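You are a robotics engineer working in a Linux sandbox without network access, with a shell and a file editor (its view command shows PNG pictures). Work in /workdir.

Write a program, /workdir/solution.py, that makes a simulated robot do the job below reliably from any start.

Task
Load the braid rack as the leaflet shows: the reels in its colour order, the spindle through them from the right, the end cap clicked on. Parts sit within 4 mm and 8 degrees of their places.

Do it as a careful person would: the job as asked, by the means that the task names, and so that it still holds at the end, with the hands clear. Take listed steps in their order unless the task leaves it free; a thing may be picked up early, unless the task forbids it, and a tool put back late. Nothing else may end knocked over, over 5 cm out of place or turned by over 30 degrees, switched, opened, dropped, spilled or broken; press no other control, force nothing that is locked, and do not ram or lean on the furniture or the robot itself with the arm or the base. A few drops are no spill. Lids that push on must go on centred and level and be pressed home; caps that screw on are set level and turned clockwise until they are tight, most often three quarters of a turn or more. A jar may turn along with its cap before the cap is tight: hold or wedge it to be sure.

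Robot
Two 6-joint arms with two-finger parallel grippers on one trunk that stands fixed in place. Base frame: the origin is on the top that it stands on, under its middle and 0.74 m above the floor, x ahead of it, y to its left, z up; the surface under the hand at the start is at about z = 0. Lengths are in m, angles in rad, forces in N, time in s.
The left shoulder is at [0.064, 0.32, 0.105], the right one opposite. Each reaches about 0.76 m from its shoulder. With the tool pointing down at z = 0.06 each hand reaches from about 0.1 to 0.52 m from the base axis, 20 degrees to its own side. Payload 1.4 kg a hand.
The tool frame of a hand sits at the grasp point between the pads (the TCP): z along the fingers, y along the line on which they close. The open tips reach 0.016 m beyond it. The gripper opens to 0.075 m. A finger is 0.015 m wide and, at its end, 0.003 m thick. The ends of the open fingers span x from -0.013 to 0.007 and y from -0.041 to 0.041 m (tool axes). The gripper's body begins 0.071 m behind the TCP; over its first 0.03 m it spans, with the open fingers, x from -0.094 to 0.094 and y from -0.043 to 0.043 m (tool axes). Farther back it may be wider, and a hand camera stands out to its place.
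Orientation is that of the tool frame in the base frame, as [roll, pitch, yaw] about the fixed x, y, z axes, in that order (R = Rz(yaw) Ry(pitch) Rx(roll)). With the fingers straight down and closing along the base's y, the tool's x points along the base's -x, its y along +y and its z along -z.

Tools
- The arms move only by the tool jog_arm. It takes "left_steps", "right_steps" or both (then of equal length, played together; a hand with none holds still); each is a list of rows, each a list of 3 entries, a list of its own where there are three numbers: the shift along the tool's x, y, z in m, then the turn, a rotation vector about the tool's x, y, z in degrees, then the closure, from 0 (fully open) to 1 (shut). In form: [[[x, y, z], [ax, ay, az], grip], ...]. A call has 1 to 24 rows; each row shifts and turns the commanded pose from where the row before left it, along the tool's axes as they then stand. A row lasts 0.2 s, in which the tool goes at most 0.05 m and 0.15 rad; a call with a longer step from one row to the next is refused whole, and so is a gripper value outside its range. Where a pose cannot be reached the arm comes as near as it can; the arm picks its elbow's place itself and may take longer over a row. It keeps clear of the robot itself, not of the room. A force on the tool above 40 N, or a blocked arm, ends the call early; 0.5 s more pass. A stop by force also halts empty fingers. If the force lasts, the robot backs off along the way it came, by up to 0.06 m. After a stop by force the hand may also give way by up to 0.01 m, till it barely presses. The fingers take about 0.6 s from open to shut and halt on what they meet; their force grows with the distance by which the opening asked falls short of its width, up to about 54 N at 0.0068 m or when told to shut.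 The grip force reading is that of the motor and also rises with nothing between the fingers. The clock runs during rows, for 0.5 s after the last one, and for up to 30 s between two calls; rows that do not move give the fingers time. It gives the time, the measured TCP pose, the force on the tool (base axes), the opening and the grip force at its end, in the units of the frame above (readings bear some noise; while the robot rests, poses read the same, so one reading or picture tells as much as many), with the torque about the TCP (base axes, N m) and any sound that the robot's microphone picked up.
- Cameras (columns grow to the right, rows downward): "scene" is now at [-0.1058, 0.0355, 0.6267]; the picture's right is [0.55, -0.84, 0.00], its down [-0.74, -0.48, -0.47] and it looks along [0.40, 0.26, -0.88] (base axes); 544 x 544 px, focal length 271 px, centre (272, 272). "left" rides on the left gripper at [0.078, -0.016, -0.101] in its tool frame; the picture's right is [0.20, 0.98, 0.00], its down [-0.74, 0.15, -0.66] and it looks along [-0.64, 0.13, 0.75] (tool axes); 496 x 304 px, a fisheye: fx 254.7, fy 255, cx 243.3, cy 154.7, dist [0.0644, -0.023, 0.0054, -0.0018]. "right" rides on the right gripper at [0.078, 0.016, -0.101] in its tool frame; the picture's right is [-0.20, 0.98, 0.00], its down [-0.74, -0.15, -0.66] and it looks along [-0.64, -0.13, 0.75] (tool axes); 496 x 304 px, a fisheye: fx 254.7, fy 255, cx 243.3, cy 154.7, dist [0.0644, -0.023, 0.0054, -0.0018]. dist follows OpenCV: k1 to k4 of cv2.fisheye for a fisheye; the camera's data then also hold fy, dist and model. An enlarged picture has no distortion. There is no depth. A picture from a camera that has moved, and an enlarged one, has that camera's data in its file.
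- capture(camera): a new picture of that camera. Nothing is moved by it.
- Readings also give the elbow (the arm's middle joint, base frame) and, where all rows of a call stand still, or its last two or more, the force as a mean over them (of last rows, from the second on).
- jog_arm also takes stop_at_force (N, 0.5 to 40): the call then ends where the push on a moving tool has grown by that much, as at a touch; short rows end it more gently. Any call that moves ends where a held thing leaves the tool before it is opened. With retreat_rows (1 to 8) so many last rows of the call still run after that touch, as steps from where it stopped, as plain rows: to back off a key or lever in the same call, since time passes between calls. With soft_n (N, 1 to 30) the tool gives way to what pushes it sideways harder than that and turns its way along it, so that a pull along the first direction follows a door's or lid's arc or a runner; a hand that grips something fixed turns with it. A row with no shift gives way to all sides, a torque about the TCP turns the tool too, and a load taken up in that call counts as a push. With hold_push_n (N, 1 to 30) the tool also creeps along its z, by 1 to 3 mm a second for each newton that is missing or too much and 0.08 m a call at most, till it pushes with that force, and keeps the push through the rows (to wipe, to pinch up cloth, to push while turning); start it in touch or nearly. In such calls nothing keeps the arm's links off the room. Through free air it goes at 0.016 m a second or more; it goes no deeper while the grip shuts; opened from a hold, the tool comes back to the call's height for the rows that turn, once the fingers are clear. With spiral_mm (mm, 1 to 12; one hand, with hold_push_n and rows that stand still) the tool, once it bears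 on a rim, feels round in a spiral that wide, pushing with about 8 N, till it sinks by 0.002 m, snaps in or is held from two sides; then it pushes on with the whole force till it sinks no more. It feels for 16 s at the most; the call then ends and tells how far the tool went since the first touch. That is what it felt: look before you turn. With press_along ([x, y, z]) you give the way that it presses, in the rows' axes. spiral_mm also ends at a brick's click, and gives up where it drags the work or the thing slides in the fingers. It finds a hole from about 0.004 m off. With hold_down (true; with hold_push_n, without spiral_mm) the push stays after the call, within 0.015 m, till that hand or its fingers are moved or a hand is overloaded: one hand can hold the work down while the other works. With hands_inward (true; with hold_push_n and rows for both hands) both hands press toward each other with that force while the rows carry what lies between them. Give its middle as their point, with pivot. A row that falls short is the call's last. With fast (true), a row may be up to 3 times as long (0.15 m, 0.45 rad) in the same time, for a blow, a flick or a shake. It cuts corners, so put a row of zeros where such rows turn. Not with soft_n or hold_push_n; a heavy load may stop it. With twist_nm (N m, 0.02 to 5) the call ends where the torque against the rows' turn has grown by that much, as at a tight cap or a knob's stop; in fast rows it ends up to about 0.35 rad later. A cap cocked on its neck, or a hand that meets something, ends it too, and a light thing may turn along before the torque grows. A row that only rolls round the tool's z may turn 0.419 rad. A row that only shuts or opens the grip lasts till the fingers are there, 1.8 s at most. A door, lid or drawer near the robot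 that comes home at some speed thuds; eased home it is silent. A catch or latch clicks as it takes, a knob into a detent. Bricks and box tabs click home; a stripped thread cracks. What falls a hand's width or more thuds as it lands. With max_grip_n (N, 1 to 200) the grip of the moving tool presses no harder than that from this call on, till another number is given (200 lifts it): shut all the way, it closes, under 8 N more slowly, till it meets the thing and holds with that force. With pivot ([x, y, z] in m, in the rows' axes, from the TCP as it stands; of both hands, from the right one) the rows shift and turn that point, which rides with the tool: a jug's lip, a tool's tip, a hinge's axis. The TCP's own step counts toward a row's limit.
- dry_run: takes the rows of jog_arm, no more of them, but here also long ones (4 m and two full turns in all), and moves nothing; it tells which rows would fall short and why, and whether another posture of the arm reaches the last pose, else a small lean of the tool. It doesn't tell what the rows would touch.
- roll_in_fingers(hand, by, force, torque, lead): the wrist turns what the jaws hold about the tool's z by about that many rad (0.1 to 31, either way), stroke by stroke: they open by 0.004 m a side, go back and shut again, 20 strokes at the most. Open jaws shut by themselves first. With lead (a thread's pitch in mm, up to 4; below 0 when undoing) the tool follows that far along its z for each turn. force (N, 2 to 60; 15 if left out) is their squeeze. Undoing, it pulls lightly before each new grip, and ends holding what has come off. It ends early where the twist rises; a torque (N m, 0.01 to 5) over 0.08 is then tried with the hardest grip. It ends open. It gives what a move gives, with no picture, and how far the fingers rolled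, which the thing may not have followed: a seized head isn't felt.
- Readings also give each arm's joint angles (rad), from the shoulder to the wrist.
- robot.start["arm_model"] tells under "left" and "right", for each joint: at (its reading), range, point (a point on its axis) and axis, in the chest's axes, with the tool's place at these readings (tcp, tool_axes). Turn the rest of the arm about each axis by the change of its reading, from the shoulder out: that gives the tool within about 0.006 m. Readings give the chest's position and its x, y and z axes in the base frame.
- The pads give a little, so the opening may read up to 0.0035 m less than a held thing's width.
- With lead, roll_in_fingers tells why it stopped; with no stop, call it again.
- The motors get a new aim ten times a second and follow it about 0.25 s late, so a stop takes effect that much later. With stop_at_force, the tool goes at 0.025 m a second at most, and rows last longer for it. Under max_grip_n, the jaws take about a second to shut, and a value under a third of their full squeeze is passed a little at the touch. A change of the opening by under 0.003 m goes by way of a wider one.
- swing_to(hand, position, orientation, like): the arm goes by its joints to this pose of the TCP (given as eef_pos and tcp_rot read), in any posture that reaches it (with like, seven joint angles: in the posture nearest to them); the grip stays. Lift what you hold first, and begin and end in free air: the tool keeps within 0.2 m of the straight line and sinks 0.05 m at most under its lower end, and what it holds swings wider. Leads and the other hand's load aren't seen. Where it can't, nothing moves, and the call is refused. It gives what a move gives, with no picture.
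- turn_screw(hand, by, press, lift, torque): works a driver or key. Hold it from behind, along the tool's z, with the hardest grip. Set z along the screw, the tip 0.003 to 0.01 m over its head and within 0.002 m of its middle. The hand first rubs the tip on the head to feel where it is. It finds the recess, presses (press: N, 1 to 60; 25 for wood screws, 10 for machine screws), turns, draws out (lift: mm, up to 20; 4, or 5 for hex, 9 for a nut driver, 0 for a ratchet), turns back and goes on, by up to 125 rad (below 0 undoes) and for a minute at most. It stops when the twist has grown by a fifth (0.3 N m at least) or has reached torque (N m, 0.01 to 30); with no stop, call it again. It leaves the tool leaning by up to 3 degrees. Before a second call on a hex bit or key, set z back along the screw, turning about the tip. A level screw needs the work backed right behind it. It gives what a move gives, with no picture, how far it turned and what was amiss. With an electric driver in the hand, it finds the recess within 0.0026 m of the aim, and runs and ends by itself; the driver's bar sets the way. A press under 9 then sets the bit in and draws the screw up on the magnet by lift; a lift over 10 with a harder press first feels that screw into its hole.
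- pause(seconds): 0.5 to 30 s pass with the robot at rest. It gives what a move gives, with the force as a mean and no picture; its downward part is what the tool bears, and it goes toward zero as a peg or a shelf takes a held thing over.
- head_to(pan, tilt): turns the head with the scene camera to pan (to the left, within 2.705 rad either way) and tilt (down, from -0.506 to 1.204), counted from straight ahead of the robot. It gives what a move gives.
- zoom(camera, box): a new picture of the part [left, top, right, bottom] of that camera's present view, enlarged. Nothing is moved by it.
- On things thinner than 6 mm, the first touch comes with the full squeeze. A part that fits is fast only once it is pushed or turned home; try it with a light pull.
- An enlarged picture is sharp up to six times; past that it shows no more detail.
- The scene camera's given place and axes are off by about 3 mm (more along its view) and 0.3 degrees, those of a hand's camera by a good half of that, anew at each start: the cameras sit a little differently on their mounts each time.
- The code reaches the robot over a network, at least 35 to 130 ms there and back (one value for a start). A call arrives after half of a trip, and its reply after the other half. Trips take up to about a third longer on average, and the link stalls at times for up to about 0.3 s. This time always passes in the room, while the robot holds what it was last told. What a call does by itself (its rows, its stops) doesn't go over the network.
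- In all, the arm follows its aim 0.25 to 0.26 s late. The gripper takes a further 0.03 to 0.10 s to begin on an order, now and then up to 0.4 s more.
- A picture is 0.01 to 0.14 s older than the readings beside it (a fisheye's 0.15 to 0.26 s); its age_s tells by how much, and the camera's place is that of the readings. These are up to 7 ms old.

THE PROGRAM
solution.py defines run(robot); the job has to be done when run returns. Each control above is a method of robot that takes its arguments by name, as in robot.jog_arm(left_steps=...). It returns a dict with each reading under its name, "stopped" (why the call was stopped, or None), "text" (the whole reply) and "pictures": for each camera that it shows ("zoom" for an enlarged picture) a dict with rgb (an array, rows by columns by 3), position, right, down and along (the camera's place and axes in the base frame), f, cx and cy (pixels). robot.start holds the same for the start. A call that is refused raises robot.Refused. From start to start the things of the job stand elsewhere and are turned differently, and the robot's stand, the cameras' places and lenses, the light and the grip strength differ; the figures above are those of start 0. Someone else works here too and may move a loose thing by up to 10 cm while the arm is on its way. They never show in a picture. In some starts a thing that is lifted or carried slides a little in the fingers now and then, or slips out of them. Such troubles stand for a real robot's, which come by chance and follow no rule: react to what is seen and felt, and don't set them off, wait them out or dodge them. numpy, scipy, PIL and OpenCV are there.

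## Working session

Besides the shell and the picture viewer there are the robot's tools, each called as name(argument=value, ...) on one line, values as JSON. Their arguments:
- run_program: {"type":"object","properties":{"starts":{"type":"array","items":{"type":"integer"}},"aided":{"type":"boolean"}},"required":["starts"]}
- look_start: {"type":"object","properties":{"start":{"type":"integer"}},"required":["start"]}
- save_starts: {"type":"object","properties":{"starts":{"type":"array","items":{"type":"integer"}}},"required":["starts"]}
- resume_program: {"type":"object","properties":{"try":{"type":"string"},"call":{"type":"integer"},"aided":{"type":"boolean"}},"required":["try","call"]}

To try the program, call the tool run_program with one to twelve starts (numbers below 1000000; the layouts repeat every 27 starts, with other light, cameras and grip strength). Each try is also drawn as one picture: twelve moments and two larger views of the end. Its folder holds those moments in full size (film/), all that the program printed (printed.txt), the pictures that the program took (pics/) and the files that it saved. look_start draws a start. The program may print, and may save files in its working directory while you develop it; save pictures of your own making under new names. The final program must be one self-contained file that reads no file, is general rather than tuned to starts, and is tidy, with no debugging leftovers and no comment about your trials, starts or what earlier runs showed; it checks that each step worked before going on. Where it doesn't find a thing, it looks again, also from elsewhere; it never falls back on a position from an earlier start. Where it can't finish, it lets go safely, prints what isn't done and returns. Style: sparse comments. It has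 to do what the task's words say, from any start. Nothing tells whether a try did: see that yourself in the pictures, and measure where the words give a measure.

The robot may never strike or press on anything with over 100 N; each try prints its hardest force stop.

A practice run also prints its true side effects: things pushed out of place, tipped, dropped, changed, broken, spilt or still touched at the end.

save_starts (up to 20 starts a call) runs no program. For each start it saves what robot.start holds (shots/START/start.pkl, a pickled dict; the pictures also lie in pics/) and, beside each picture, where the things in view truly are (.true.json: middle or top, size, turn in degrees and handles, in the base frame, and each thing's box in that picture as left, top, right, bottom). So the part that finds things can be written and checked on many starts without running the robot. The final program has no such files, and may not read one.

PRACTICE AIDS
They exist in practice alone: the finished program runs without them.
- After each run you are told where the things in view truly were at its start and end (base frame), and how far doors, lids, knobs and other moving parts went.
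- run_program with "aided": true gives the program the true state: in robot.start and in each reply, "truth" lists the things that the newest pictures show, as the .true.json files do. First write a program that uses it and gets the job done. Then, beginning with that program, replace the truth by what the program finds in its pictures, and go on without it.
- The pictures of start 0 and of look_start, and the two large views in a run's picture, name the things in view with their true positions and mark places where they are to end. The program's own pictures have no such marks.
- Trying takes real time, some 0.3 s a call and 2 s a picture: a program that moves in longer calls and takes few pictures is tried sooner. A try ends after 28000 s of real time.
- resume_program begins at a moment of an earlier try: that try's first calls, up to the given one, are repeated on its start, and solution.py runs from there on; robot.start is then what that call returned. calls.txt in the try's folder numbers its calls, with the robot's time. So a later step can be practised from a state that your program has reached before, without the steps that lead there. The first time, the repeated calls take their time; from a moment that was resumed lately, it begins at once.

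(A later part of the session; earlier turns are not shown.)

```bash
cd /workdir; cat dev/p2_vision.py dev/p3_arm.py
```

```text
# ---------------------------------------------------------------- fitting shapes to pictures

class View:
    """A picture without distortion, its camera's pose and the things that stand in the way."""

    def __init__(self, picture, source='scene'):
        self.picture, self.source = picture, source
        self.f, self.centre = picture['f'], np.array([picture['cx'], picture['cy']]) - 0.5
        axes = np.c_[picture['right'], picture['down'], picture['along']]
        self.pose = frame(picture['position'], Rotation.from_matrix(axes).as_matrix())
        self.rgb = np.asarray(picture['rgb'])
        self.size = len(self.rgb)
        self.smooth = cv2.GaussianBlur(self.rgb.astype(np.float32), (0, 0), 0.7)
        self.screens = []
        self._maps = None

    def shrunk(self, factor):
        size = round(self.size * min(factor, 1))
        picture = dict(self.picture, rgb=cv2.resize(self.rgb, (size, size), interpolation=cv2.INTER_AREA))
        view = View(dict(picture, **{k: picture[k] * size / self.size for k in ('f', 'cx', 'cy')}), self.source)
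        view.pose, view.screens = self.pose, self.screens
        return view

    def pixel(self, X):
        C = apply(inv(self.pose), X)
        return self.centre + self.f * C[..., :2] / np.maximum(C[..., 2:], 1e-3)

    def ray(self, uv):
        d = (np.asarray(uv, float) - self.centre) / self.f
        return unit(np.concatenate([d, np.ones_like(d[..., :1])], -1) @ self.pose[:3, :3].T)

    def outline(self, shape, T, border=4):
        """The shape's edge points that show: their places in its frame, their pixels and their normals."""
        eye = apply(inv(T), self.pose[:3, 3])
        P, tangent, seen = shape.edges(eye)
        X = apply(T, P)
        uv = self.pixel(X)
        run = self.pixel(apply(T, P + tangent * 1e-4)) - uv
        depth = (X - self.pose[:3, 3]) @ self.pose[:3, 2]
        seen &= (uv.min(1) > border) & (uv.max(1) < self.size - 1 - border) & (depth > 0.02)
        seen &= np.linalg.norm(run, axis=1) * depth > 0.15e-4 * self.f
        k = np.flatnonzero(seen)
        k = k[~shape.hides(eye, P[k])]
        for other, pose, margin in self.screens:
            back = inv(pose)
            k = k[~other.hides(apply(back, self.pose[:3, 3]), apply(back, X[k]), margin)]
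        return P[k], uv[k], unit(run[k]) @ [[0, 1], [-1, 0]]

    def nearest_edges(self, uv, normal, reach):
        """For each point, the distance along its normal to the likeliest edge, and that edge's strength."""
        steps = np.arange(-int(reach) - 3, int(reach) + 4)
        line = uv[:, None] + steps[:, None] * normal[:, None]
        side = (normal @ [[0, 1], [-1, 0]])[:, None]
        profile = sum(sample(self.smooth, line + s * side) for s in (-3, -1.5, 0, 1.5, 3)) / 5
        level = ndimage.uniform_filter1d(profile.mean(2), 7, axis=1)[:, 1:-1]
        g = contrast(profile[:, 2:] - profile[:, :-2], level)
        left, mid, right = g[:, :-2], g[:, 1:-1], g[:, 2:]
        at = steps[2:-2] + 0.5 * (right - left) / np.maximum(2 * mid - left - right, 1e-6)
        strength = mid ** 2 / (mid ** 2 + 0.07 ** 2)
        merit = np.where((mid >= left) & (mid > right), strength * np.sqrt(mid) * np.exp(-(at / reach) ** 2), 0)
        best = (np.arange(len(uv)), merit.argmax(1))
        found = merit[best] > 0
        return np.where(found, at[best], 0), np.where(found, strength[best], 0)

    def edge_maps(self):
        """Blurred edge strength at half size, for eight directions."""
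        if self._maps is None:
            half = cv2.resize(self.smooth, None, fx=0.5, fy=0.5, interpolation=cv2.INTER_AREA)
            gx, gy = (cv2.Sobel(half, cv2.CV_32F, *d) / 4 for d in ((1, 0), (0, 1)))
            level = cv2.blur(half.mean(2), (5, 5))
            g = np.array([contrast(gx * np.cos(a) + gy * np.sin(a), level) for a in np.arange(8) * np.pi / 8])
            top = g.max(0)
            g = top ** 2 / (top ** 2 + 0.15 ** 2) * (g / (top + 1e-6)) ** 6
            self._maps = [cv2.GaussianBlur(m, (0, 0), 1.2) - 0.7 * cv2.GaussianBlur(m, (0, 0), 6) for m in g]
        return self._maps

    def best_shifts(self, uv, normal, reach, count):
        """The shifts in pixels that lay an outline best on the picture's edges, with their merit."""
        r = int(reach / 2) + 1
        maps = [np.pad(m, r + 1) for m in self.edge_maps()]
        bins = np.round(np.arctan2(normal[:, 1], normal[:, 0]) * 8 / np.pi).astype(int) % 8
        total = np.zeros((2 * r + 1, 2 * r + 1))
        for (u, v), b in zip(np.round((uv - 0.5) / 2).astype(int) + 1, bins):
            total += maps[b][v:v + 2 * r + 1, u:u + 2 * r + 1]
        peaks = np.argwhere(total == ndimage.maximum_filter(total, 5))
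        peaks = sorted(peaks, key=lambda p: -total[tuple(p)])[:count]
        return [(total[tuple(p)] / np.sqrt(len(uv) + 20), 2.0 * (p[::-1] - r)) for p in peaks]


def sample(image, uv):
    uv = uv.astype(np.float32)
    return cv2.remap(image, uv[..., 0], uv[..., 1], cv2.INTER_LINEAR, borderMode=cv2.BORDER_REPLICATE)


def contrast(step, level):
    grey = step.mean(-1, keepdims=True)
    return np.sqrt(grey[..., 0] ** 2 + 2 * np.square(step - grey).sum(-1)) / (level + 40)


class Fit:
    """A shape's pose as a picture shows it; support counts the edge points that were found where they belong."""

    def __init__(self, pose, info, support, points, surprise):
        self.pose, self.info, self.support, self.surprise = pose, info, support, surprise
        self.share = support / max(points, 1)
        self.merit = support * self.share * (1 - min(surprise / 200, 0.5))


def edge_equations(view, shape, T, reach):
    P, uv, normal = view.outline(shape, T)
    if len(P) == 0:
        return np.zeros((0, 6)), np.zeros(0), np.zeros(0)
    gap, strength = view.nearest_edges(uv, normal, reach)
    M = inv(view.pose) @ T
    C = apply(M, P)
    g = np.c_[normal, -(normal * C[:, :2]).sum(1) / C[:, 2]] * view.f / C[:, 2:] @ M[:3, :3]
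    return np.c_[g, np.cross(P, g)], gap, strength


def refine(shape, view, T, guess, doubt, reaches=(8, 6, 4, 3, 2.5, 2.5)):
    """Moves a pose from T till the shape's edges lie on the picture's; doubt is the guess's covariance."""
    trust = np.linalg.inv(doubt)
    for reach in reaches:
        J, gap, strength = edge_equations(view, shape, T, reach)
        pull, x, width = offset(T, guess), np.zeros(6), max(0.3 * reach, 0.7)
        for _ in range(4):
            w = strength / (1 + ((gap - J @ x) / width) ** 2) ** 2 / (2 * width) ** 2
            info = J.T @ (J * w[:, None])
            x = np.linalg.solve(info + trust, J.T @ (w * gap) + trust @ pull)
        T = nudged(T, x)
    support = (strength * np.exp(-0.5 * (gap - J @ x) ** 2)).sum()
    return Fit(T, info, support, len(gap), offset(guess, T) @ trust @ offset(guess, T))


def search(shape, view, guesses, doubt, samples=12, keep=4, kicks=4):
    """The best fit within the doubt of any of the guesses."""
    rng, trials = np.random.default_rng(0), []
    eye, root = view.pose[:3, 3], np.linalg.cholesky(doubt)
    for guess in guesses:
        far = np.linalg.norm(guess[:3, 3] - eye)
        reach = min(4 + 3 * np.sqrt(np.linalg.eigvalsh(doubt[:3, :3])[-1]) * view.f / far, 0.4 * view.size)
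        for k in range(samples):
            T = nudged(guess, root @ rng.normal(size=6) * (k > 0))
            T[:3, 3] = eye + unit(guess[:3, 3] - eye) * np.linalg.norm(T[:3, 3] - eye)
            _, uv, normal = view.outline(shape, T)
            for merit, shift in view.best_shifts(uv, normal, reach, 2) if len(uv) >= 12 else ():
                middle = uv.mean(0)
                trials.append((merit, shifted(T, (view.ray(middle + shift) - view.ray(middle)) * far), guess))
    trials = sorted(trials, key=lambda t: -t[0])[:keep] + [(0, guesses[0], guesses[0])]
    best, guess = max(((refine(shape, view, T, g, doubt), g) for _, T, g in trials), key=lambda f: f[0].merit)
    for _ in range(kicks):
        loose = np.linalg.cholesky(np.linalg.inv(best.info / (best.support + 1) + np.linalg.inv(doubt)))
        fit = refine(shape, view, nudged(best.pose, loose @ rng.normal(size=6)), guess, doubt, (6, 4, 3, 2.5, 2.5))
        best = max(best, fit, key=lambda f: f.merit)
    return best


# ---------------------------------------------------------------- arms

PAD = np.array([-2.5, 0, 9]) * MM


class Trouble(Exception):
    """A step that did not work."""


class Arm:
    """An arm whose poses are true ones: what its readings are off by is learnt from its camera."""

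    # Errors of the joints' zeros, of their play, of the camera's mount, of the arm's foot and of the held part.
    OFFSET, PLAY, MOUNT, FOOT, HOLD = (slice(k, k + 6) for k in range(0, 30, 6))
    PLAY_SIZE = 0.22 * DEG
    BACKLASH = np.array([0.05, 0, 0, 0.1, 0.2, 0.28]) * DEG
    STIFFNESS = np.array([250, 250, 250, 17.5, 15, 10])

    def __init__(self, robot, side):
        self.robot, self.side, start = robot, side, robot.start
        model = start['arm_model'][side]
        chest = frame(start['chest position'], np.transpose(start['chest axes']))
        self.real = np.linalg.norm(model['axis'], axis=1) > 0.5
        self.at, self.limits = np.array(model['at'])[self.real], np.array(model['range'])[self.real].T
        self.pivots = apply(chest, model['point'])[self.real]
        self.axes = unit(model['axis'] @ chest[:3, :3].T)[self.real]
        self.home = chest @ frame(model['tcp'], Rotation.from_matrix(np.transpose(model['tool_axes'])).as_matrix())
        self.errors = np.zeros(30)
        self.doubt = block_diag(np.eye(6) * (2 * DEG) ** 2, np.eye(6) * self.PLAY_SIZE ** 2,
                                spread(1.8, 0.2), spread(6, 0.6), spread(0, 0))
        self.q, self.slack, self.grip, self.hold = self.at, np.zeros(6), 0.0, np.eye(4)
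        self.take(start)
        self.command = self.read
        self.lens = start['pictures'][side]
        self.mount = inv(self.read) @ View(self.lens).pose

    def take(self, reply):
        q = np.array(reply[self.side + '_joint angles'])[self.real]
        travel = np.abs(q - self.q)
        kept = np.ones(30)
        kept[self.PLAY] = np.exp(-travel / 0.05)
        fresh = (1 - kept ** 2) * self.PLAY_SIZE ** 2
        fresh[self.OFFSET] = (0.4 * DEG) ** 2 * travel.max()
        self.errors, self.doubt = self.errors * kept, self.doubt * np.outer(kept, kept) + np.diag(fresh)
        self.slack = np.clip(self.slack - (q - self.q), -self.BACKLASH, self.BACKLASH)
        self.q, self.reply = q, reply
        self.read = frame(reply[self.side + '_eef_pos'],
                          Rotation.from_euler('xyz', reply[self.side + '_tcp_rot']).as_matrix())
        self.rounding = inv(self.forward(q)[0]) @ self.read
        self.gap, self.force = reply[self.side + '_finger_gap'], np.array(reply[self.side + '_wrist_force'])

    def forward(self, q):
        """The tool's pose at these joint angles, and its Jacobian."""
        T, lines = np.eye(4), []
        for pivot, axis, angle in zip(self.pivots, self.axes, q - self.at):
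            lines.append((apply(T, pivot), T[:3, :3] @ axis))
            R = rot(axis * angle)
            T = T @ frame(pivot - R @ pivot, R)
        T = T @ self.home
        pivots, axes = np.swapaxes(lines, 0, 1)
        return T, np.c_[np.cross(axes, T[:3, 3] - pivots), axes].T

    def true_pose(self, q, errors=None):
        errors = self.errors if errors is None else errors
        q = q + errors[self.OFFSET] + errors[self.PLAY] + self.slack
        return nudged(np.eye(4), errors[self.FOOT]) @ self.forward(q)[0]

    def solve(self, goal):
        """The joint readings for a true pose, and how far they stay from their limits (below 0: out of reach)."""
        goal = inv(nudged(np.eye(4), self.errors[self.FOOT])) @ goal
        bearing = [np.arctan2(*(T[1::-1, 3] - self.pivots[0, 1::-1])) for T in (goal, self.home)]
        q = np.r_[self.at[0] + (bearing[0] - bearing[1]) * self.axes[0, 2], self.at[1:5], 0]
        for _ in range(40):
            T, J = self.forward(q)
            miss = np.r_[goal[:3, 3] - T[:3, 3], rotvec(goal[:3, :3] @ T[:3, :3].T)]
            if np.abs(miss).max() < 2e-5:
                break
            step = np.linalg.solve(J.T @ J + 1e-5 * np.eye(6), J.T @ miss)
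            q = q + step * min(1, 0.5 / np.abs(step).max())
        q = q - self.errors[self.OFFSET] - self.errors[self.PLAY] - self.slack
        return q, min((q - self.limits[0]).min(), (self.limits[1] - q).min()) - 10 * np.abs(miss).max()

    def tool_by(self, errors):
        return self.true_pose(self.q, errors) @ self.rounding

    def camera_by(self, errors):
        return self.tool_by(errors) @ nudged(self.mount, errors[self.MOUNT])

    def part_by(self, errors):
        return self.tool_by(errors) @ nudged(self.hold, errors[self.HOLD])

    tool = property(lambda self: self.tool_by(self.errors))
    camera = property(lambda self: self.camera_by(self.errors))
    part = property(lambda self: self.part_by(self.errors))

    def carry(self, pose, doubt):
        """Takes it that the hand holds a round part at about this pose; the doubt is that at the pads."""
        self.hold = inv(self.tool) @ axis_frame(pose[:3, 3], pose[:3, 1])
        lever = np.eye(6)
        lever[:3, 3:] = np.cross(np.eye(3), apply(inv(self.hold), PAD))
        self.errors[self.HOLD] = self.doubt[self.HOLD] = self.doubt[:, self.HOLD] = 0
        self.doubt[self.HOLD, self.HOLD] = lever @ doubt @ lever.T

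    def tool_for(self, pose):
        """The tool's pose that brings the held part to this one."""
        return pose @ inv(self.hold @ nudged(np.eye(4), self.errors[self.HOLD] * (1, 1, 1, 1, 0, 1)))

    def rows(self, aims, pace):
        """Rows that take the commanded pose through the aims, given as the readings would give them."""
        rows = []
        for aim in aims:
            x = offset(self.command, aim)
            n = int(max(np.linalg.norm(x[:3]) / pace, np.linalg.norm(x[3:]) / min(5 * pace, 0.14))) + 1
            rows += [[(rot(-x[3:] * k / n) @ x[:3] / n).tolist(), (x[3:] / n / DEG).tolist(), self.grip]
                     for k in range(n)]
            self.command = aim
        return rows

    def play(self, aims, pace=0.035, rest=1, **options):
        """Goes through the aims; tells whether it got to their end."""
        rows = self.rows(aims + [aims[-1]] * rest, pace)
        for k in range(0, len(rows), 24):
            reply = self.robot.jog_arm(**{self.side + '_steps': rows[k:k + 24]}, **options)
            self.take(reply)
            if reply['stopped'] or re.search('short|out of reach', reply['text']):
                self.command = self.read
                return False
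        return True

    def aim(self, goal):
        return self.forward(np.clip(self.solve(goal)[0], self.limits[0] + 0.025, self.limits[1] - 0.025))[0]

    def move(self, goal, pace=0.035, **options):
        return self.play([self.aim(goal)], pace, **options)

    def travel(self, goal):
        """Swings over to a far pose by the joints, its height changing evenly."""
        q, z = self.solve(goal)[0], self.tool[2, 3]
        n, aims = int(np.abs(q - self.q).max() / 0.12) + 1, []
        for s in np.arange(1, n + 1) / n:
            T = self.true_pose(self.q + s * (q - self.q))
            T[2, 3] = z + s * (goal[2, 3] - z)
            aims.append(self.aim(T))
        return self.play(aims, 0.045)

    def miss(self, goal, point=(0, 0, 0)):
        """How far a point that rides on the tool is from where the goal would have it."""
        return apply(goal, point) - apply(self.tool, point)

    def settle(self, goal, within=1 * MM, point=(0, 0, 0), tries=5):
        """Works against the joints' friction till the tool is at the goal."""
        for _ in range(tries):
            x = offset(self.tool, goal)
            if np.linalg.norm(self.miss(goal, point)) < within and np.linalg.norm(x[3:]) < 0.6 * DEG:
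                return True
            self.play([nudged(self.command, 0.75 * x)])
        return np.linalg.norm(self.miss(goal, point)) < within

    def nudge(self, shift, point, **options):
        """Shifts a point on the tool by the three big joints alone; the wrist, which has most play, stays put."""
        T, J = self.forward(self.q)
        lever = T[:3, :3] @ point
        step = J[:, :3] @ np.linalg.solve(J[:3, :3] + np.cross(J[3:, :3].T, lever).T, shift)
        return self.play([frame(self.command[:3, 3] + step[:3], rot(step[3:]) @ self.command[:3, :3])], **options)

    def per_newton(self, way, point):
        """The commanded pose, as a function of the force with which the tool is to push at a point from here."""
        q, command, (T, J) = self.q, self.command, self.forward(self.q)
        give = J.T @ np.r_[way, np.cross(point - self.tool[:3, 3], way)] / self.STIFFNESS
        return lambda force: self.forward(q + force * give)[0] @ inv(T) @ command

    def lag(self, way):
        return way @ (self.command[:3, 3] - self.read[:3, 3])

    def set_grip(self, gap, **options):
        self.grip = float(np.clip(1 - gap / 0.0752, 0, 1))
        self.play([self.command], **options)

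    def pixel(self, X):
        C = apply(inv(self.camera), X)
        across = np.linalg.norm(C[..., :2], axis=-1, keepdims=True) + 1e-9
        angle = np.arctan2(across, C[..., 2:]).clip(0, 1.4)
        angle *= np.polyval(np.r_[self.lens['dist'][::-1], 1], angle ** 2)
        return C[..., :2] * angle / across * self.lens['f'] + (self.lens['cx'], self.lens['cy'])

    def look(self, points, border=6):
        """An enlarged picture that holds the points, as far as the camera's view does."""
        view = zoom(self.robot, self.side, self.pixel(points), border, self.lens['rgb'].shape)
        view.pose = self.camera
        return view

    def observe(self, view, shape, place, least=0.5, blur=spread(0.25, 0.15)):
        """Kalman step: a thing whose pose is place(errors) is sought in a view, and the errors are corrected."""
        own, pose, now = view.source == self.side, place(self.errors), self.camera

        def seeming(errors):
            return now @ inv(self.camera_by(errors)) @ place(errors) if own else place(errors)
        H = np.transpose([offset(pose, seeming(self.errors + d)) / 1e-5 for d in np.eye(30) * 1e-5])
        doubt = H @ self.doubt @ H.T + blur
        rough = np.sqrt(np.trace(doubt[3:, 3:])) > 2 * DEG
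        fit = search(shape, view, [pose], doubt, *((60, 10, 10) if rough else (8, 3, 3)))
        if fit.share < least or fit.support < 15:
            return False
        gain = self.doubt @ H.T
        self.errors = self.errors + gain @ np.linalg.solve(doubt, offset(pose, fit.pose))
        self.doubt = self.doubt - gain @ fit.info @ np.linalg.inv(np.eye(6) + doubt @ fit.info) @ gain.T
        self.doubt = (self.doubt + self.doubt.T) / 2
        return True


def zoom(robot, camera, uv, border, shape):
    """The enlarged square of a camera's view that holds the pixels."""
    size = np.array(shape[1::-1])
    low, high = uv.min(0).clip(0, size), uv.max(0).clip(0, size)
    half = np.clip((high - low).max() / 2 + border, size.max() / 12, size.min() / 2)
    middle = np.clip((low + high) / 2, half, size - half)
    box = np.r_[middle - half, middle + half].round().astype(int).tolist()
    return View(robot.zoom(camera=camera, box=box)['pictures']['zoom'], camera)
```

```bash
cd /workdir; cat dev/p4_find.py
```

```text
# ---------------------------------------------------------------- finding things by colour

COLOURS = ('red', 'yellow', 'green', 'blue', 'pink')

# Log of red to green, of blue to green and of brightness, each against the work board's wood: middle and width.
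TINTS = {
    'red': ((0.85, 0.34, -0.8), (0.2, 0.15, 0.5)),
    'yellow': ((0.12, -0.62, -0.5), (0.13, 0.22, 0.5)),
    'green': ((-0.72, -0.15, -0.9), (0.25, 0.17, 0.5)),
    'blue': ((-0.62, 0.68, -0.9), (0.25, 0.2, 0.5)),
    'pink': ((0.36, 0.34, -0.3), (0.14, 0.12, 0.4)),
    'rack': ((0.22, -0.02, -0.75), (0.11, 0.13, 0.4)),
    'cap': ((-0.27, 0.29, -1.55), (0.2, 0.12, 0.45)),
    'spindle': ((-0.12, 0.22, -0.1), (0.1, 0.11, 0.45)),
    'paper': ((-0.1, 0.22, 0.3), (0.08, 0.09, 0.2)),
}
CELL = 2 * MM
TABLE = np.stack(np.meshgrid(np.arange(0, 0.56, CELL), np.arange(-0.4, 0.85, CELL), 0.0, indexing='ij'), -1)[:, :, 0]


def tints(rgb):
    L = np.log(np.asarray(rgb, np.float32) + 15)
    return np.stack([L[..., 0] - L[..., 1], L[..., 2] - L[..., 1], L.mean(-1)], -1)


def board_tint(tint):
    """The tint of the bright, warm surface among these: the work board."""
    warm = tint[(tint[:, 0] > -0.03) & (np.abs(tint[:, 0] - tint[:, 1] - 0.53) < 0.31)]
    return np.median(warm[warm[:, 2] > np.median(warm[:, 2]) - 0.1], 0) if len(warm) else np.array([0.1, -0.25, 5])


def likeness(tint, name):
    middle, width = TINTS[name]
    return np.exp(-0.5 * np.square(np.square((tint - middle) / width).sum(-1)) / 4).astype(np.float32)


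def peaks(score, apart, count, least):
    found = np.argwhere((score == ndimage.maximum_filter(score, apart)) & (score > least))
    return sorted(map(tuple, found), key=lambda p: -score[p])[:count]


def spots(like, width, length, count=3):
    """Places and headings at which a map of the table holds a patch of this size, the best first."""
    r = int(0.6 * length / CELL) + 8
    x, y = np.mgrid[-r:r + 1, -r:r + 1] * CELL
    yaws, scores = np.arange(-90, 90, 4 if length > 2 * width - CELL else 180) * DEG, []
    for yaw in yaws:
        out = np.maximum(np.abs(x * np.cos(yaw) + y * np.sin(yaw)) - width / 2,
                         np.abs(y * np.cos(yaw) - x * np.sin(yaw)) - length / 2)
        inside, round_it = out <= 0, (out > 0.2 * width) & (out < 0.2 * width + 10 * MM)
        scores.append(cv2.filter2D(like, -1, inside / inside.sum() - 1.4 * round_it / round_it.sum()))
    best = np.argmax(scores, 0)
    return [(TABLE[p], yaws[best[p]]) for p in peaks(cv2.GaussianBlur(np.max(scores, 0), (0, 0), 1), r, count, 0.15)]


def stances(name, place, yaw):
    """The poses in which a part may lie at a spot, and the doubt of each."""
    def turned(*angles):
        return [frame(place, rot(EZ * (yaw + a * DEG))) for a in angles]
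    if name == 'rack':
        return [raised(T, -0.025) for T in turned(0)], spread(7, (0.2, 0.2, 3))
    if name == 'spindle':
        return [along(T, -KNOB_LENGTH / 2) for T in turned(0, 180)], spread((4, 10, 6), (2, 0.1, 2))
    if name == 'cap':
        return turned(*range(0, 360, 30)), spread(8, (2, 0.1, 12))
    return turned(*range(0, 180, 30)), spread((10, 10, 8), (2, 0.1, 12))


def printed_places(tint):
    """Pixels round which there is much print on paper."""
    paper = cv2.morphologyEx(likeness(tint, 'paper'), cv2.MORPH_CLOSE, np.ones((21, 21)))
    ink = cv2.morphologyEx(tint[..., 2], cv2.MORPH_BLACKHAT, np.ones((21, 21))).clip(0, 0.6)
    return [np.array(p[::-1]) for p in peaks(cv2.GaussianBlur(paper * ink, (0, 0), 20), 60, 3, 0.01)]


def colour_rows(tint):
    """The orders, from left to right, of all rows of five touching reels that are drawn on paper."""
    paper = likeness(tint, 'paper') > 0.3
    drawn = ndimage.binary_fill_holes(paper) & ~paper
    like = np.array([cv2.GaussianBlur(likeness(tint, c) * drawn, (0, 0), 2.5) for c in COLOURS])
    ends = sorted((p[::-1] for m in like for p in peaks(m, 15, 8, 0.25)))
    rows = []
    for a, b in itertools.combinations(np.array(ends), 2):
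        u, v = np.linspace(a, b, 21).round().astype(int).T
        bands = like[:, v[::5], u[::5]]
        order = bands.argmax(0)
        if len(set(order)) == 5 and bands.max(0).min() > 0.4 and drawn[v, u].mean() > 0.9:
            rows.append([COLOURS[k] for k in order])
    return rows
```

```bash
cd /workdir; cat dev/p5_job.py
```

```text
# ---------------------------------------------------------------- the job

TIP, MOUTH = EY * SPINDLE_HALF, -EY * CAP_HALF
AIMS = np.array([(0, 0, 0), (0, 0, 0), (0, 0, 2), (0, 0, -2), (2, 0, 0), (-2, 0, 0)]) * MM
LOOKOUTS = {'left': ((0.03, 0.2), (0.03, 0.32), (-0.07, 0.2), (-0.05, 0.36), (0.05, 0.1), (0, -0.05)),
            'right': ((-0.05, -0.3), (0, -0.4), (0.05, -0.25))}

# Width and length of the patch that a part shows from above, and its height over the board.
PATCHES = {'rack': (0.09, 0.18, 0.025), 'spindle': (0.008, 0.19, 0.022), 'cap': (0.024, 0.024, 0.019),
           'reel': (0.04, 0.04, 0.029)}


def grip_on(tilt, place=0.0):
    """The tool in a part's frame: jaws across its axis, camera on its -y side, fingers leaning toward +y."""
    R = np.c_[-EY, -EX, -EZ] @ rot(-tilt * DEG * EY)
    return frame(EY * place - R @ PAD, R)


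def hand_points(arm, gap):
    """Points on the fingers' edges and the camera's case, in the tool frame."""
    edge = np.array([(7, 2, -64), (6.7, 0, 16), (-5.9, 0, 16), (-42.5, 1.3, -28), (-94, 2, -62)]) * MM
    edge = np.vstack([np.linspace(a, b, 16) for a, b in zip(edge, edge[1:])]) + EY * gap / 2
    case = np.array(list(itertools.product((-21, 0, 21), (-21, 0, 21), (2, -23)))) * MM
    return np.vstack([edge, edge * (1, -1, 1), apply(arm.mount, case)])


class Job:
    def __init__(self, robot):
        self.robot = robot
        self.left, self.right = Arm(robot, 'left'), Arm(robot, 'right')
        self.scene = View(robot.start['pictures']['scene'])
        self.parts = {}
        self.order = []
        self.board = {}

    @property
    def rack(self):
        return self.parts['rack']

    def shape(self, name):
        return {'rack': RACK, 'spindle': SPINDLE, 'cap': CAP}.get(name, REEL)

    def on_rack(self, y, z):
        return self.rack @ frame((0, y, z))

    def seat(self, colour):
        return self.on_rack((2 - self.order.index(colour)) * POCKET_PITCH, SEAT_HEIGHT)

    def room(self, arm, tool, gap, but):
        """How near the hand would come to the other parts."""
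        P = apply(tool, hand_points(arm, gap))
        return min(self.shape(n).distance(apply(inv(T), P)) for n, T in self.parts.items() if n != but)

    def corners(self, *names):
        return np.vstack([apply(self.parts[n], self.shape(n).corners()) for n in names])

    def screen(self, view, name):
        """Tells a view what may hide this part in it, and where its camera is now thought to be."""
        view.screens = [(self.shape(n), T, 0.5 * MM) for n, T in self.parts.items() if n != name]
        for arm in (self.left, self.right):
            if view.source == arm.side:
                view.pose = arm.camera
            view.screens.append((hand_shape(arm.gap), arm.tool, (1.5 if view.source == arm.side else 3) * MM))
        return view

    def look_over(self, points, border=4):
        return zoom(self.robot, 'scene', self.scene.pixel(points), border, self.scene.rgb.shape)

    def see_rack(self, arm, view=None):
        view = view or arm.look(self.corners('rack'))
        return arm.observe(self.screen(view, 'rack'), RACK, lambda _: self.rack, 0.35)

    def see_mount(self, arm):
        hand = hand_shape(arm.gap)
        arm.observe(arm.look(apply(arm.tool, hand.creases[:, :3])), hand, arm.tool_by)

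    def see_landmarks(self, arm):
        """Corrects an arm by the reel that lies best in its view."""
        eye = arm.camera
        aside = {n: np.linalg.norm(unit(T[:3, 3] - eye[:3, 3]) - unit(eye[:3, 2] - 0.7 * EZ))
                 for n, T in self.parts.items() if n in COLOURS}
        if aside and min(aside.values()) < 0.35:
            name = min(aside, key=aside.get)
            view = self.screen(arm.look(self.corners(name), 50), name).shrunk(0.6)
            arm.observe(view, REEL, lambda _: self.parts[name], 0.65, spread(2, 1.5))

    def measure(self, name, view, guesses, doubt, least=0.55):
        shape, view = self.shape(name), self.screen(view, name)
        if np.trace(doubt[:3, :3]) > (8 * MM) ** 2:
            coarse = view.shrunk(np.linalg.norm(guesses[0][:3, 3] - view.pose[:3, 3]) / view.f / (0.45 * MM))
            guesses, doubt = [search(shape, coarse, guesses, doubt, 24, 10).pose], spread(2, (1, 0.1, 2))
        fit = search(shape, view, guesses, doubt)
        if fit.share < least or fit.support < 30:
            return False
        if name in COLOURS:
            uv = view.outline(REEL, fit.pose)[1]
            tint = tints(sample(view.smooth, (uv[None] + uv.mean(0)) / 2)) - self.board[view.source]
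            if likeness(tint, name).mean() < 0.25:
                return False
        self.parts[name] = fit.pose
        return True

    def seek(self, names, arm=None):
        """Looks for parts with a hand's camera or the head's: by colour first, then by shape in a close view."""
        camera, eye = (arm.side, arm.camera[:3, 3]) if arm else ('scene', self.scene.pose[:3, 3])
        rgb = np.asarray(self.robot.capture(camera=camera)['pictures'][camera]['rgb'])
        floor = self.rack[2, 3] if 'rack' in self.parts else 0.01
        for name in [n for n in names if n not in self.parts]:
            width, length, height = PATCHES.get(name, PATCHES['reel'])
            X = TABLE + EZ * (floor + height)
            uv = (arm or self.scene).pixel(X)
            seen = ((uv > 0) & (uv < rgb.shape[1::-1])).all(-1) & (unit(eye - X)[..., 2] > 0.62)
            if arm:
                seen[seen] = ~hand_shape(arm.gap).hides(*(apply(inv(arm.tool), P) for P in (eye, X[seen])), 4 * MM)
            tint = tints(sample(rgb, uv))
            self.board[camera] = board_tint(tint[seen])
            for place, yaw in spots(likeness(tint - self.board[camera], name) * seen, width, length):
                guesses, doubt = stances(name, place + EZ * (floor + height), yaw)
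                points = np.vstack([apply(T, self.shape(name).corners()) for T in guesses])
                if self.measure(name, arm.look(points, 15) if arm else self.look_over(points, 6), guesses, doubt):
                    break
        return all(n in self.parts for n in names)

    def survey(self, arm, *names):
        """Finds parts from the head or from where the hand is, else from above the board, stretch by stretch."""
        if all(n in self.parts for n in names) or self.seek(names) or self.seek(names, arm):
            return
        for x, y in LOOKOUTS[arm.side]:
            arm.travel(self.rack @ frame((x, y, 0.115)) @ grip_on(0))
            self.see_landmarks(arm)
            if self.seek(names, arm):
                return
        raise Trouble('not found: ' + ', '.join(n for n in names if n not in self.parts))

    def glances(self):
        """Turns the head about, for as long as the caller asks for another view."""
        pan, tilt = self.robot.start['head pan, tilt']
        yield
        for turn, nod in ((0.5, 0), (-0.5, 0), (0, -0.3), (0, 0)):
            self.robot.head_to(pan=pan + turn, tilt=tilt + nod)
            self.scene = View(self.robot.capture(camera='scene')['pictures']['scene'])
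            yield

    def find_rack(self):
        if not any(self.seek(['rack']) for _ in self.glances()):
            raise Trouble('the rack was not found')

    def read_leaflet(self):
        for _ in self.glances():
            places = printed_places(tints(self.scene.smooth) - self.board['scene'])
            for uv in sorted(places, key=lambda p: np.linalg.norm(p - self.scene.pixel(self.rack[:3, 3]))):
                view = zoom(self.robot, 'scene', uv[None], 0.18 * self.scene.size, self.scene.rgb.shape)
                rows = colour_rows(tints(view.smooth) - self.board['scene'])
                if rows and all(row == rows[0] for row in rows):
                    self.order = rows[0]
                    return
        raise Trouble('the leaflet could not be read')

    def calibrate(self, arm, *stations):
        """Shows a hand's camera the rack and its own fingers."""
        for y, z, tilt in stations:
            arm.travel(self.on_rack(y, z) @ grip_on(tilt))
            if not self.see_rack(arm):
                raise Trouble('the %s hand does not see the rack' % arm.side)
        self.see_mount(arm)

    def see_held(self, arm, name, fresh=False):
        """Where a held part sits in the hand and, from the same picture, where the hand is by the rack."""
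        self.parts[name] = arm.part
        view = self.screen(arm.look(self.corners(name, 'rack'), 8), name)
        for doubt, least in ((spread(1, (1, 0.1, 1)), 0.6), (spread((2, 4, 4), (8, 0.1, 2)), 0.45))[fresh:]:
            arm.carry(arm.part, doubt)
            if arm.observe(view, self.shape(name), arm.part_by, least):
                self.parts[name] = arm.part
                self.see_rack(arm, view)
                self.parts[name] = arm.part
                return
        raise Trouble('the %s is not in the hand' % name)

    def bring(self, arm, pose, within, pace=0.015, point=(0, 0, 0)):
        goal = arm.tool_for(pose)
        arm.move(goal, pace)
        return arm.settle(goal, within, apply(inv(goal) @ pose, point))

    def pick(self, arm, name, grip, width, force, least=0.55):
        arm.travel(raised(levelled(self.parts[name]) @ grip, 0.07))
        for height, doubt in ((0.025, spread((8, 8, 6), (1.5, 0.1, 4))), (0, spread(2, (1, 0.1, 1.5)))):
            if not self.measure(name, arm.look(self.corners(name), 25), [self.parts[name]], doubt, least):
                raise Trouble('the %s is not where it was' % name)
            goal = raised(levelled(self.parts[name]) @ grip, height)
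            arm.move(goal, 0.02)
            arm.settle(goal, 1.5 * MM, PAD)
        arm.set_grip(0, max_grip_n=force)
        arm.carry(self.parts[name], spread(2, 2))
        if abs(arm.gap - width) > 4 * MM:
            raise Trouble('the %s was missed' % name)
        arm.move(raised(goal, 0.075), 0.02)

    def reel_grip(self, colour):
        """The grip that leaves the hand most room, and the wrist some, where the reel lies and in its pocket."""
        arm, seat = self.left, self.seat(colour)

        def merit(choice):
            grip = grip_on(*choice)
            room = min(self.room(arm, T @ grip, 2 * REEL_RADIUS - 2 * MM, colour)
                       for T in (levelled(self.parts[colour]), seat))
            margin = min(arm.solve(raised(seat, h) @ grip)[1] for h in (0, 0.055))
            return min(room / MM, 4) - 0.3 * abs(choice[1]) / MM - 0.03 * abs(choice[0] - 10) + 50 * min(margin - 0.1, 0)
        return grip_on(*max(itertools.product(range(-3, 28, 3), np.arange(-4, 3) * MM), key=merit))

    def load_reel(self, colour):
        arm, seat = self.left, self.seat(colour)
        self.pick(arm, colour, self.reel_grip(colour), 2 * REEL_RADIUS, 30)
        aside = along(seat, {0: -4, 4: 2}.get(self.order.index(colour), -2) * MM)
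        arm.travel(arm.tool_for(raised(aside, 0.06)))
        self.see_held(arm, colour, True)
        for pose, within in ((raised(aside, 0.055), 1.5), (raised(aside, 0.021), 1.5), (raised(seat, 0.02), 0.8),
                             (raised(seat, 0.002), 1.5)):
            self.bring(arm, pose, within * MM)
            self.see_held(arm, colour)
        arm.set_grip(0.068)
        arm.move(raised(arm.tool, 0.065), 0.02)
        self.parts[colour] = seat
        view = arm.look(self.corners(colour, 'rack'), 8)
        self.see_rack(arm, view)
        if not self.measure(colour, view, [seat], spread(2, (3, 0.1, 3))):
            raise Trouble('the %s reel is not in its pocket' % colour)
        arm.grip = 0.0

    def see_from_head(self, arm, name):
        """Corrects a held part's height, which the hand's camera tells least well."""
        view = self.look_over(self.corners(name, 'rack'))
        fit = search(RACK, self.screen(view, 'rack'), [self.rack], spread((3, 3, 1), 0.3), 4, 2, 2)
        if fit.share > 0.5:
            view.pose = self.rack @ inv(fit.pose) @ view.pose
            arm.carry(arm.part, spread((0.3, 0.5, 2.5), (0.7, 0.1, 0.2)))
            arm.observe(self.screen(view, name), self.shape(name), arm.part_by, 0.4)

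    def line_up(self, arm, name, pose, end):
        """Brings the leading end of a held part, by sight, in line with where the pose has it."""
        for step in range(6):
            if step % 2 == 0:
                self.see_held(arm, name)
                self.see_from_head(arm, name)
            miss = apply(pose, end) - apply(arm.part, end)
            miss -= pose[:3, 1] * (pose[:3, 1] @ miss)
            if np.linalg.norm(miss) > 0.9 * MM:
                arm.nudge(0.8 * miss, apply(inv(arm.tool) @ arm.part, end))
            elif step % 2 == 0:
                return

    def slide(self, arm, name, pose, end, stride=5 * MM, steer=0.0):
        """Pushes a held part, that end first, along its axis in short steps; tells whether it got to the pose."""
        way = unit(pose[:3, :3] @ end)
        usual = np.clip(arm.lag(way), 1 * MM, 3 * MM)
        for step in range(40):
            left = way @ (pose[:3, 3] - arm.part[:3, 3])
            if left < 1.5 * MM or arm.lag(way) > usual + 7 * MM:
                break
            x = offset(arm.tool, arm.tool_for(shifted(pose, -left * way)))
            x[:3] *= max(0, 1 - 0.7 * MM / np.linalg.norm(x[:3]))
            arm.play([shifted(nudged(arm.command, steer * x), way * min(left + 1 * MM, stride))], 0.006)
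            if steer and step % 3 == 1:
                self.see_held(arm, name)
        if arm.lag(way) > usual + 3 * MM:
            arm.play([shifted(arm.command, way * (usual + 2 * MM - arm.lag(way)))])
        return left < 4 * MM

    def approach(self, arm, name, touch, end):
        """Brings a held part in line, 5 mm short of the pose at which its leading end would touch."""
        way = unit(touch[:3, :3] @ end)
        self.bring(arm, shifted(touch, -0.016 * way), 1.5 * MM)
        self.see_held(arm, name)
        self.slide(arm, name, shifted(touch, -0.005 * way), end, 10 * MM, 0.5)
        self.line_up(arm, name, touch, end)

    def thread_spindle(self):
        arm, home = self.right, self.on_rack(SPINDLE_HOME, HOLE_HEIGHT)
        entry = along(home, KNOB_LENGTH - 2 * SPINDLE_HALF)
        self.pick(arm, 'spindle', grip_on(28, 10 * MM - SPINDLE_HALF), 24 * MM, 200, 0.3)
        arm.travel(arm.tool_for(raised(along(entry, -0.02), 0.04)))
        self.see_held(arm, 'spindle', True)
        for aim in AIMS:
            self.approach(arm, 'spindle', entry @ frame(aim), TIP)
            if self.slide(arm, 'spindle', along(entry, 0.01), TIP):
                break
        else:
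            raise Trouble('the spindle does not enter the rack')
        hole = self.on_rack(-RACK_INSIDE, HOLE_HEIGHT)
        for aim in AIMS[1:]:
            lean = hole @ frame(R=rot(np.cross(EY, aim) / RACK_INSIDE / 1.5)) @ inv(hole)
            if all(self.slide(arm, 'spindle', *leg) for leg in (
                    (lean @ along(home, -0.034), TIP, 10 * MM, 0.5), (along(home, -0.02), TIP, 4 * MM),
                    (home, TIP, 7 * MM, 0.5))):
                self.see_held(arm, 'spindle')
                return
            self.slide(arm, 'spindle', along(arm.part, -0.02), -TIP)
        raise Trouble('the spindle does not go through')

    def span(self):
        """How far the held cap is from the held spindle's middle."""
        return self.rack[:3, 1] @ (self.left.part[:3, 3] - self.right.part[:3, 3])

    def squeeze(self, forces):
        """Presses cap and spindle together (apart, below 0) with these forces in turn, then eases off.

        Tells whether the cap was heard to snap on and how far it moved from the spindle."""
        axis = self.rack[:3, 1]
        aims = {arm: arm.per_newton(way, arm.part[:3, 3]) for arm, way in ((self.left, -axis), (self.right, axis))}

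        def push(*forces):
            reply = self.robot.jog_arm(**{arm.side + '_steps': arm.rows([aim(f) for f in forces], 0.05)
                                          for arm, aim in aims.items()})
            for arm in aims:
                arm.take(reply)
                arm.command = arm.read if reply['stopped'] else arm.command
            return bool(re.search('heard.*(snap|click)', reply['text'])), reply['stopped']
        before = self.span()
        for force in forces:
            snapped, stopped = push(force, force, force)
            moved = self.span() - before
            if snapped or stopped or abs(moved) > 15 * MM:
                break
        return (not stopped and push(*np.linspace(force, 0, 7)[1:], 0)[0]) or snapped, moved

    def fit_cap(self):
        arm, home = self.left, self.on_rack(CAP_HOME, HOLE_HEIGHT - 0.4 * MM)
        touch = along(home, 13 * MM)
        self.pick(arm, 'cap', raised(grip_on(-10, 2 * MM), 3.5 * MM), 24 * MM, 200, 0.4)
        arm.travel(arm.tool_for(raised(along(touch, 0.016), 0.04)))
        self.see_held(arm, 'cap', True)
        for aim in AIMS:
            self.slide(self.right, 'spindle', self.on_rack(SPINDLE_HOME, HOLE_HEIGHT), TIP)
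            self.approach(arm, 'cap', touch @ frame(aim), MOUTH)
            self.slide(arm, 'cap', along(home, 2 * MM), MOUTH)
            self.right.take(arm.reply)
            if self.span() < SPINDLE_HALF + 5 * MM and self.squeeze((4, 8, 11, 14, 16, 18, 20, 22))[0]:
                if self.squeeze((-3, -5))[1] < 9 * MM:
                    return
            if not self.slide(arm, 'cap', along(touch, 0.008), -MOUTH):
                break
        raise Trouble('the cap was not heard to click on')

    def release(self, arm):
        arm.set_grip(min(arm.gap + 0.026, 0.075))
        arm.move(raised(arm.tool, max(self.rack[2, 3] + 0.12 - arm.tool[2, 3], 0)), 0.02)
        arm.grip = 0.0

    def park(self, arm):
        arm.travel(self.on_rack(0.25 if arm is self.left else -0.38, 0.115) @ grip_on(0))

    def attempt(self, arm, name, step):
        for tries_left in (2, 1, 0):
            try:
                self.survey(arm, name)
                return step()
            except Trouble as trouble:
                print('trouble', trouble)
                if not tries_left:
                    raise
                self.release(arm)
                self.parts.pop(name, None)

    def work(self):
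        self.find_rack()
        self.read_leaflet()
        self.calibrate(self.right, (-0.06, 0.11, 15), (-0.18, 0.1, 25))
        self.park(self.right)
        self.calibrate(self.left, (-0.03, 0.115, 0), (0.03, 0.115, 20))
        self.survey(self.left, *COLOURS, 'cap')
        for colour in self.order:
            self.attempt(self.left, colour, lambda: self.load_reel(colour))
        self.park(self.left)
        self.attempt(self.right, 'spindle', self.thread_spindle)
        self.attempt(self.left, 'cap', self.fit_cap)
        for arm in (self.left, self.right):
            self.release(arm)
            self.park(arm)
```

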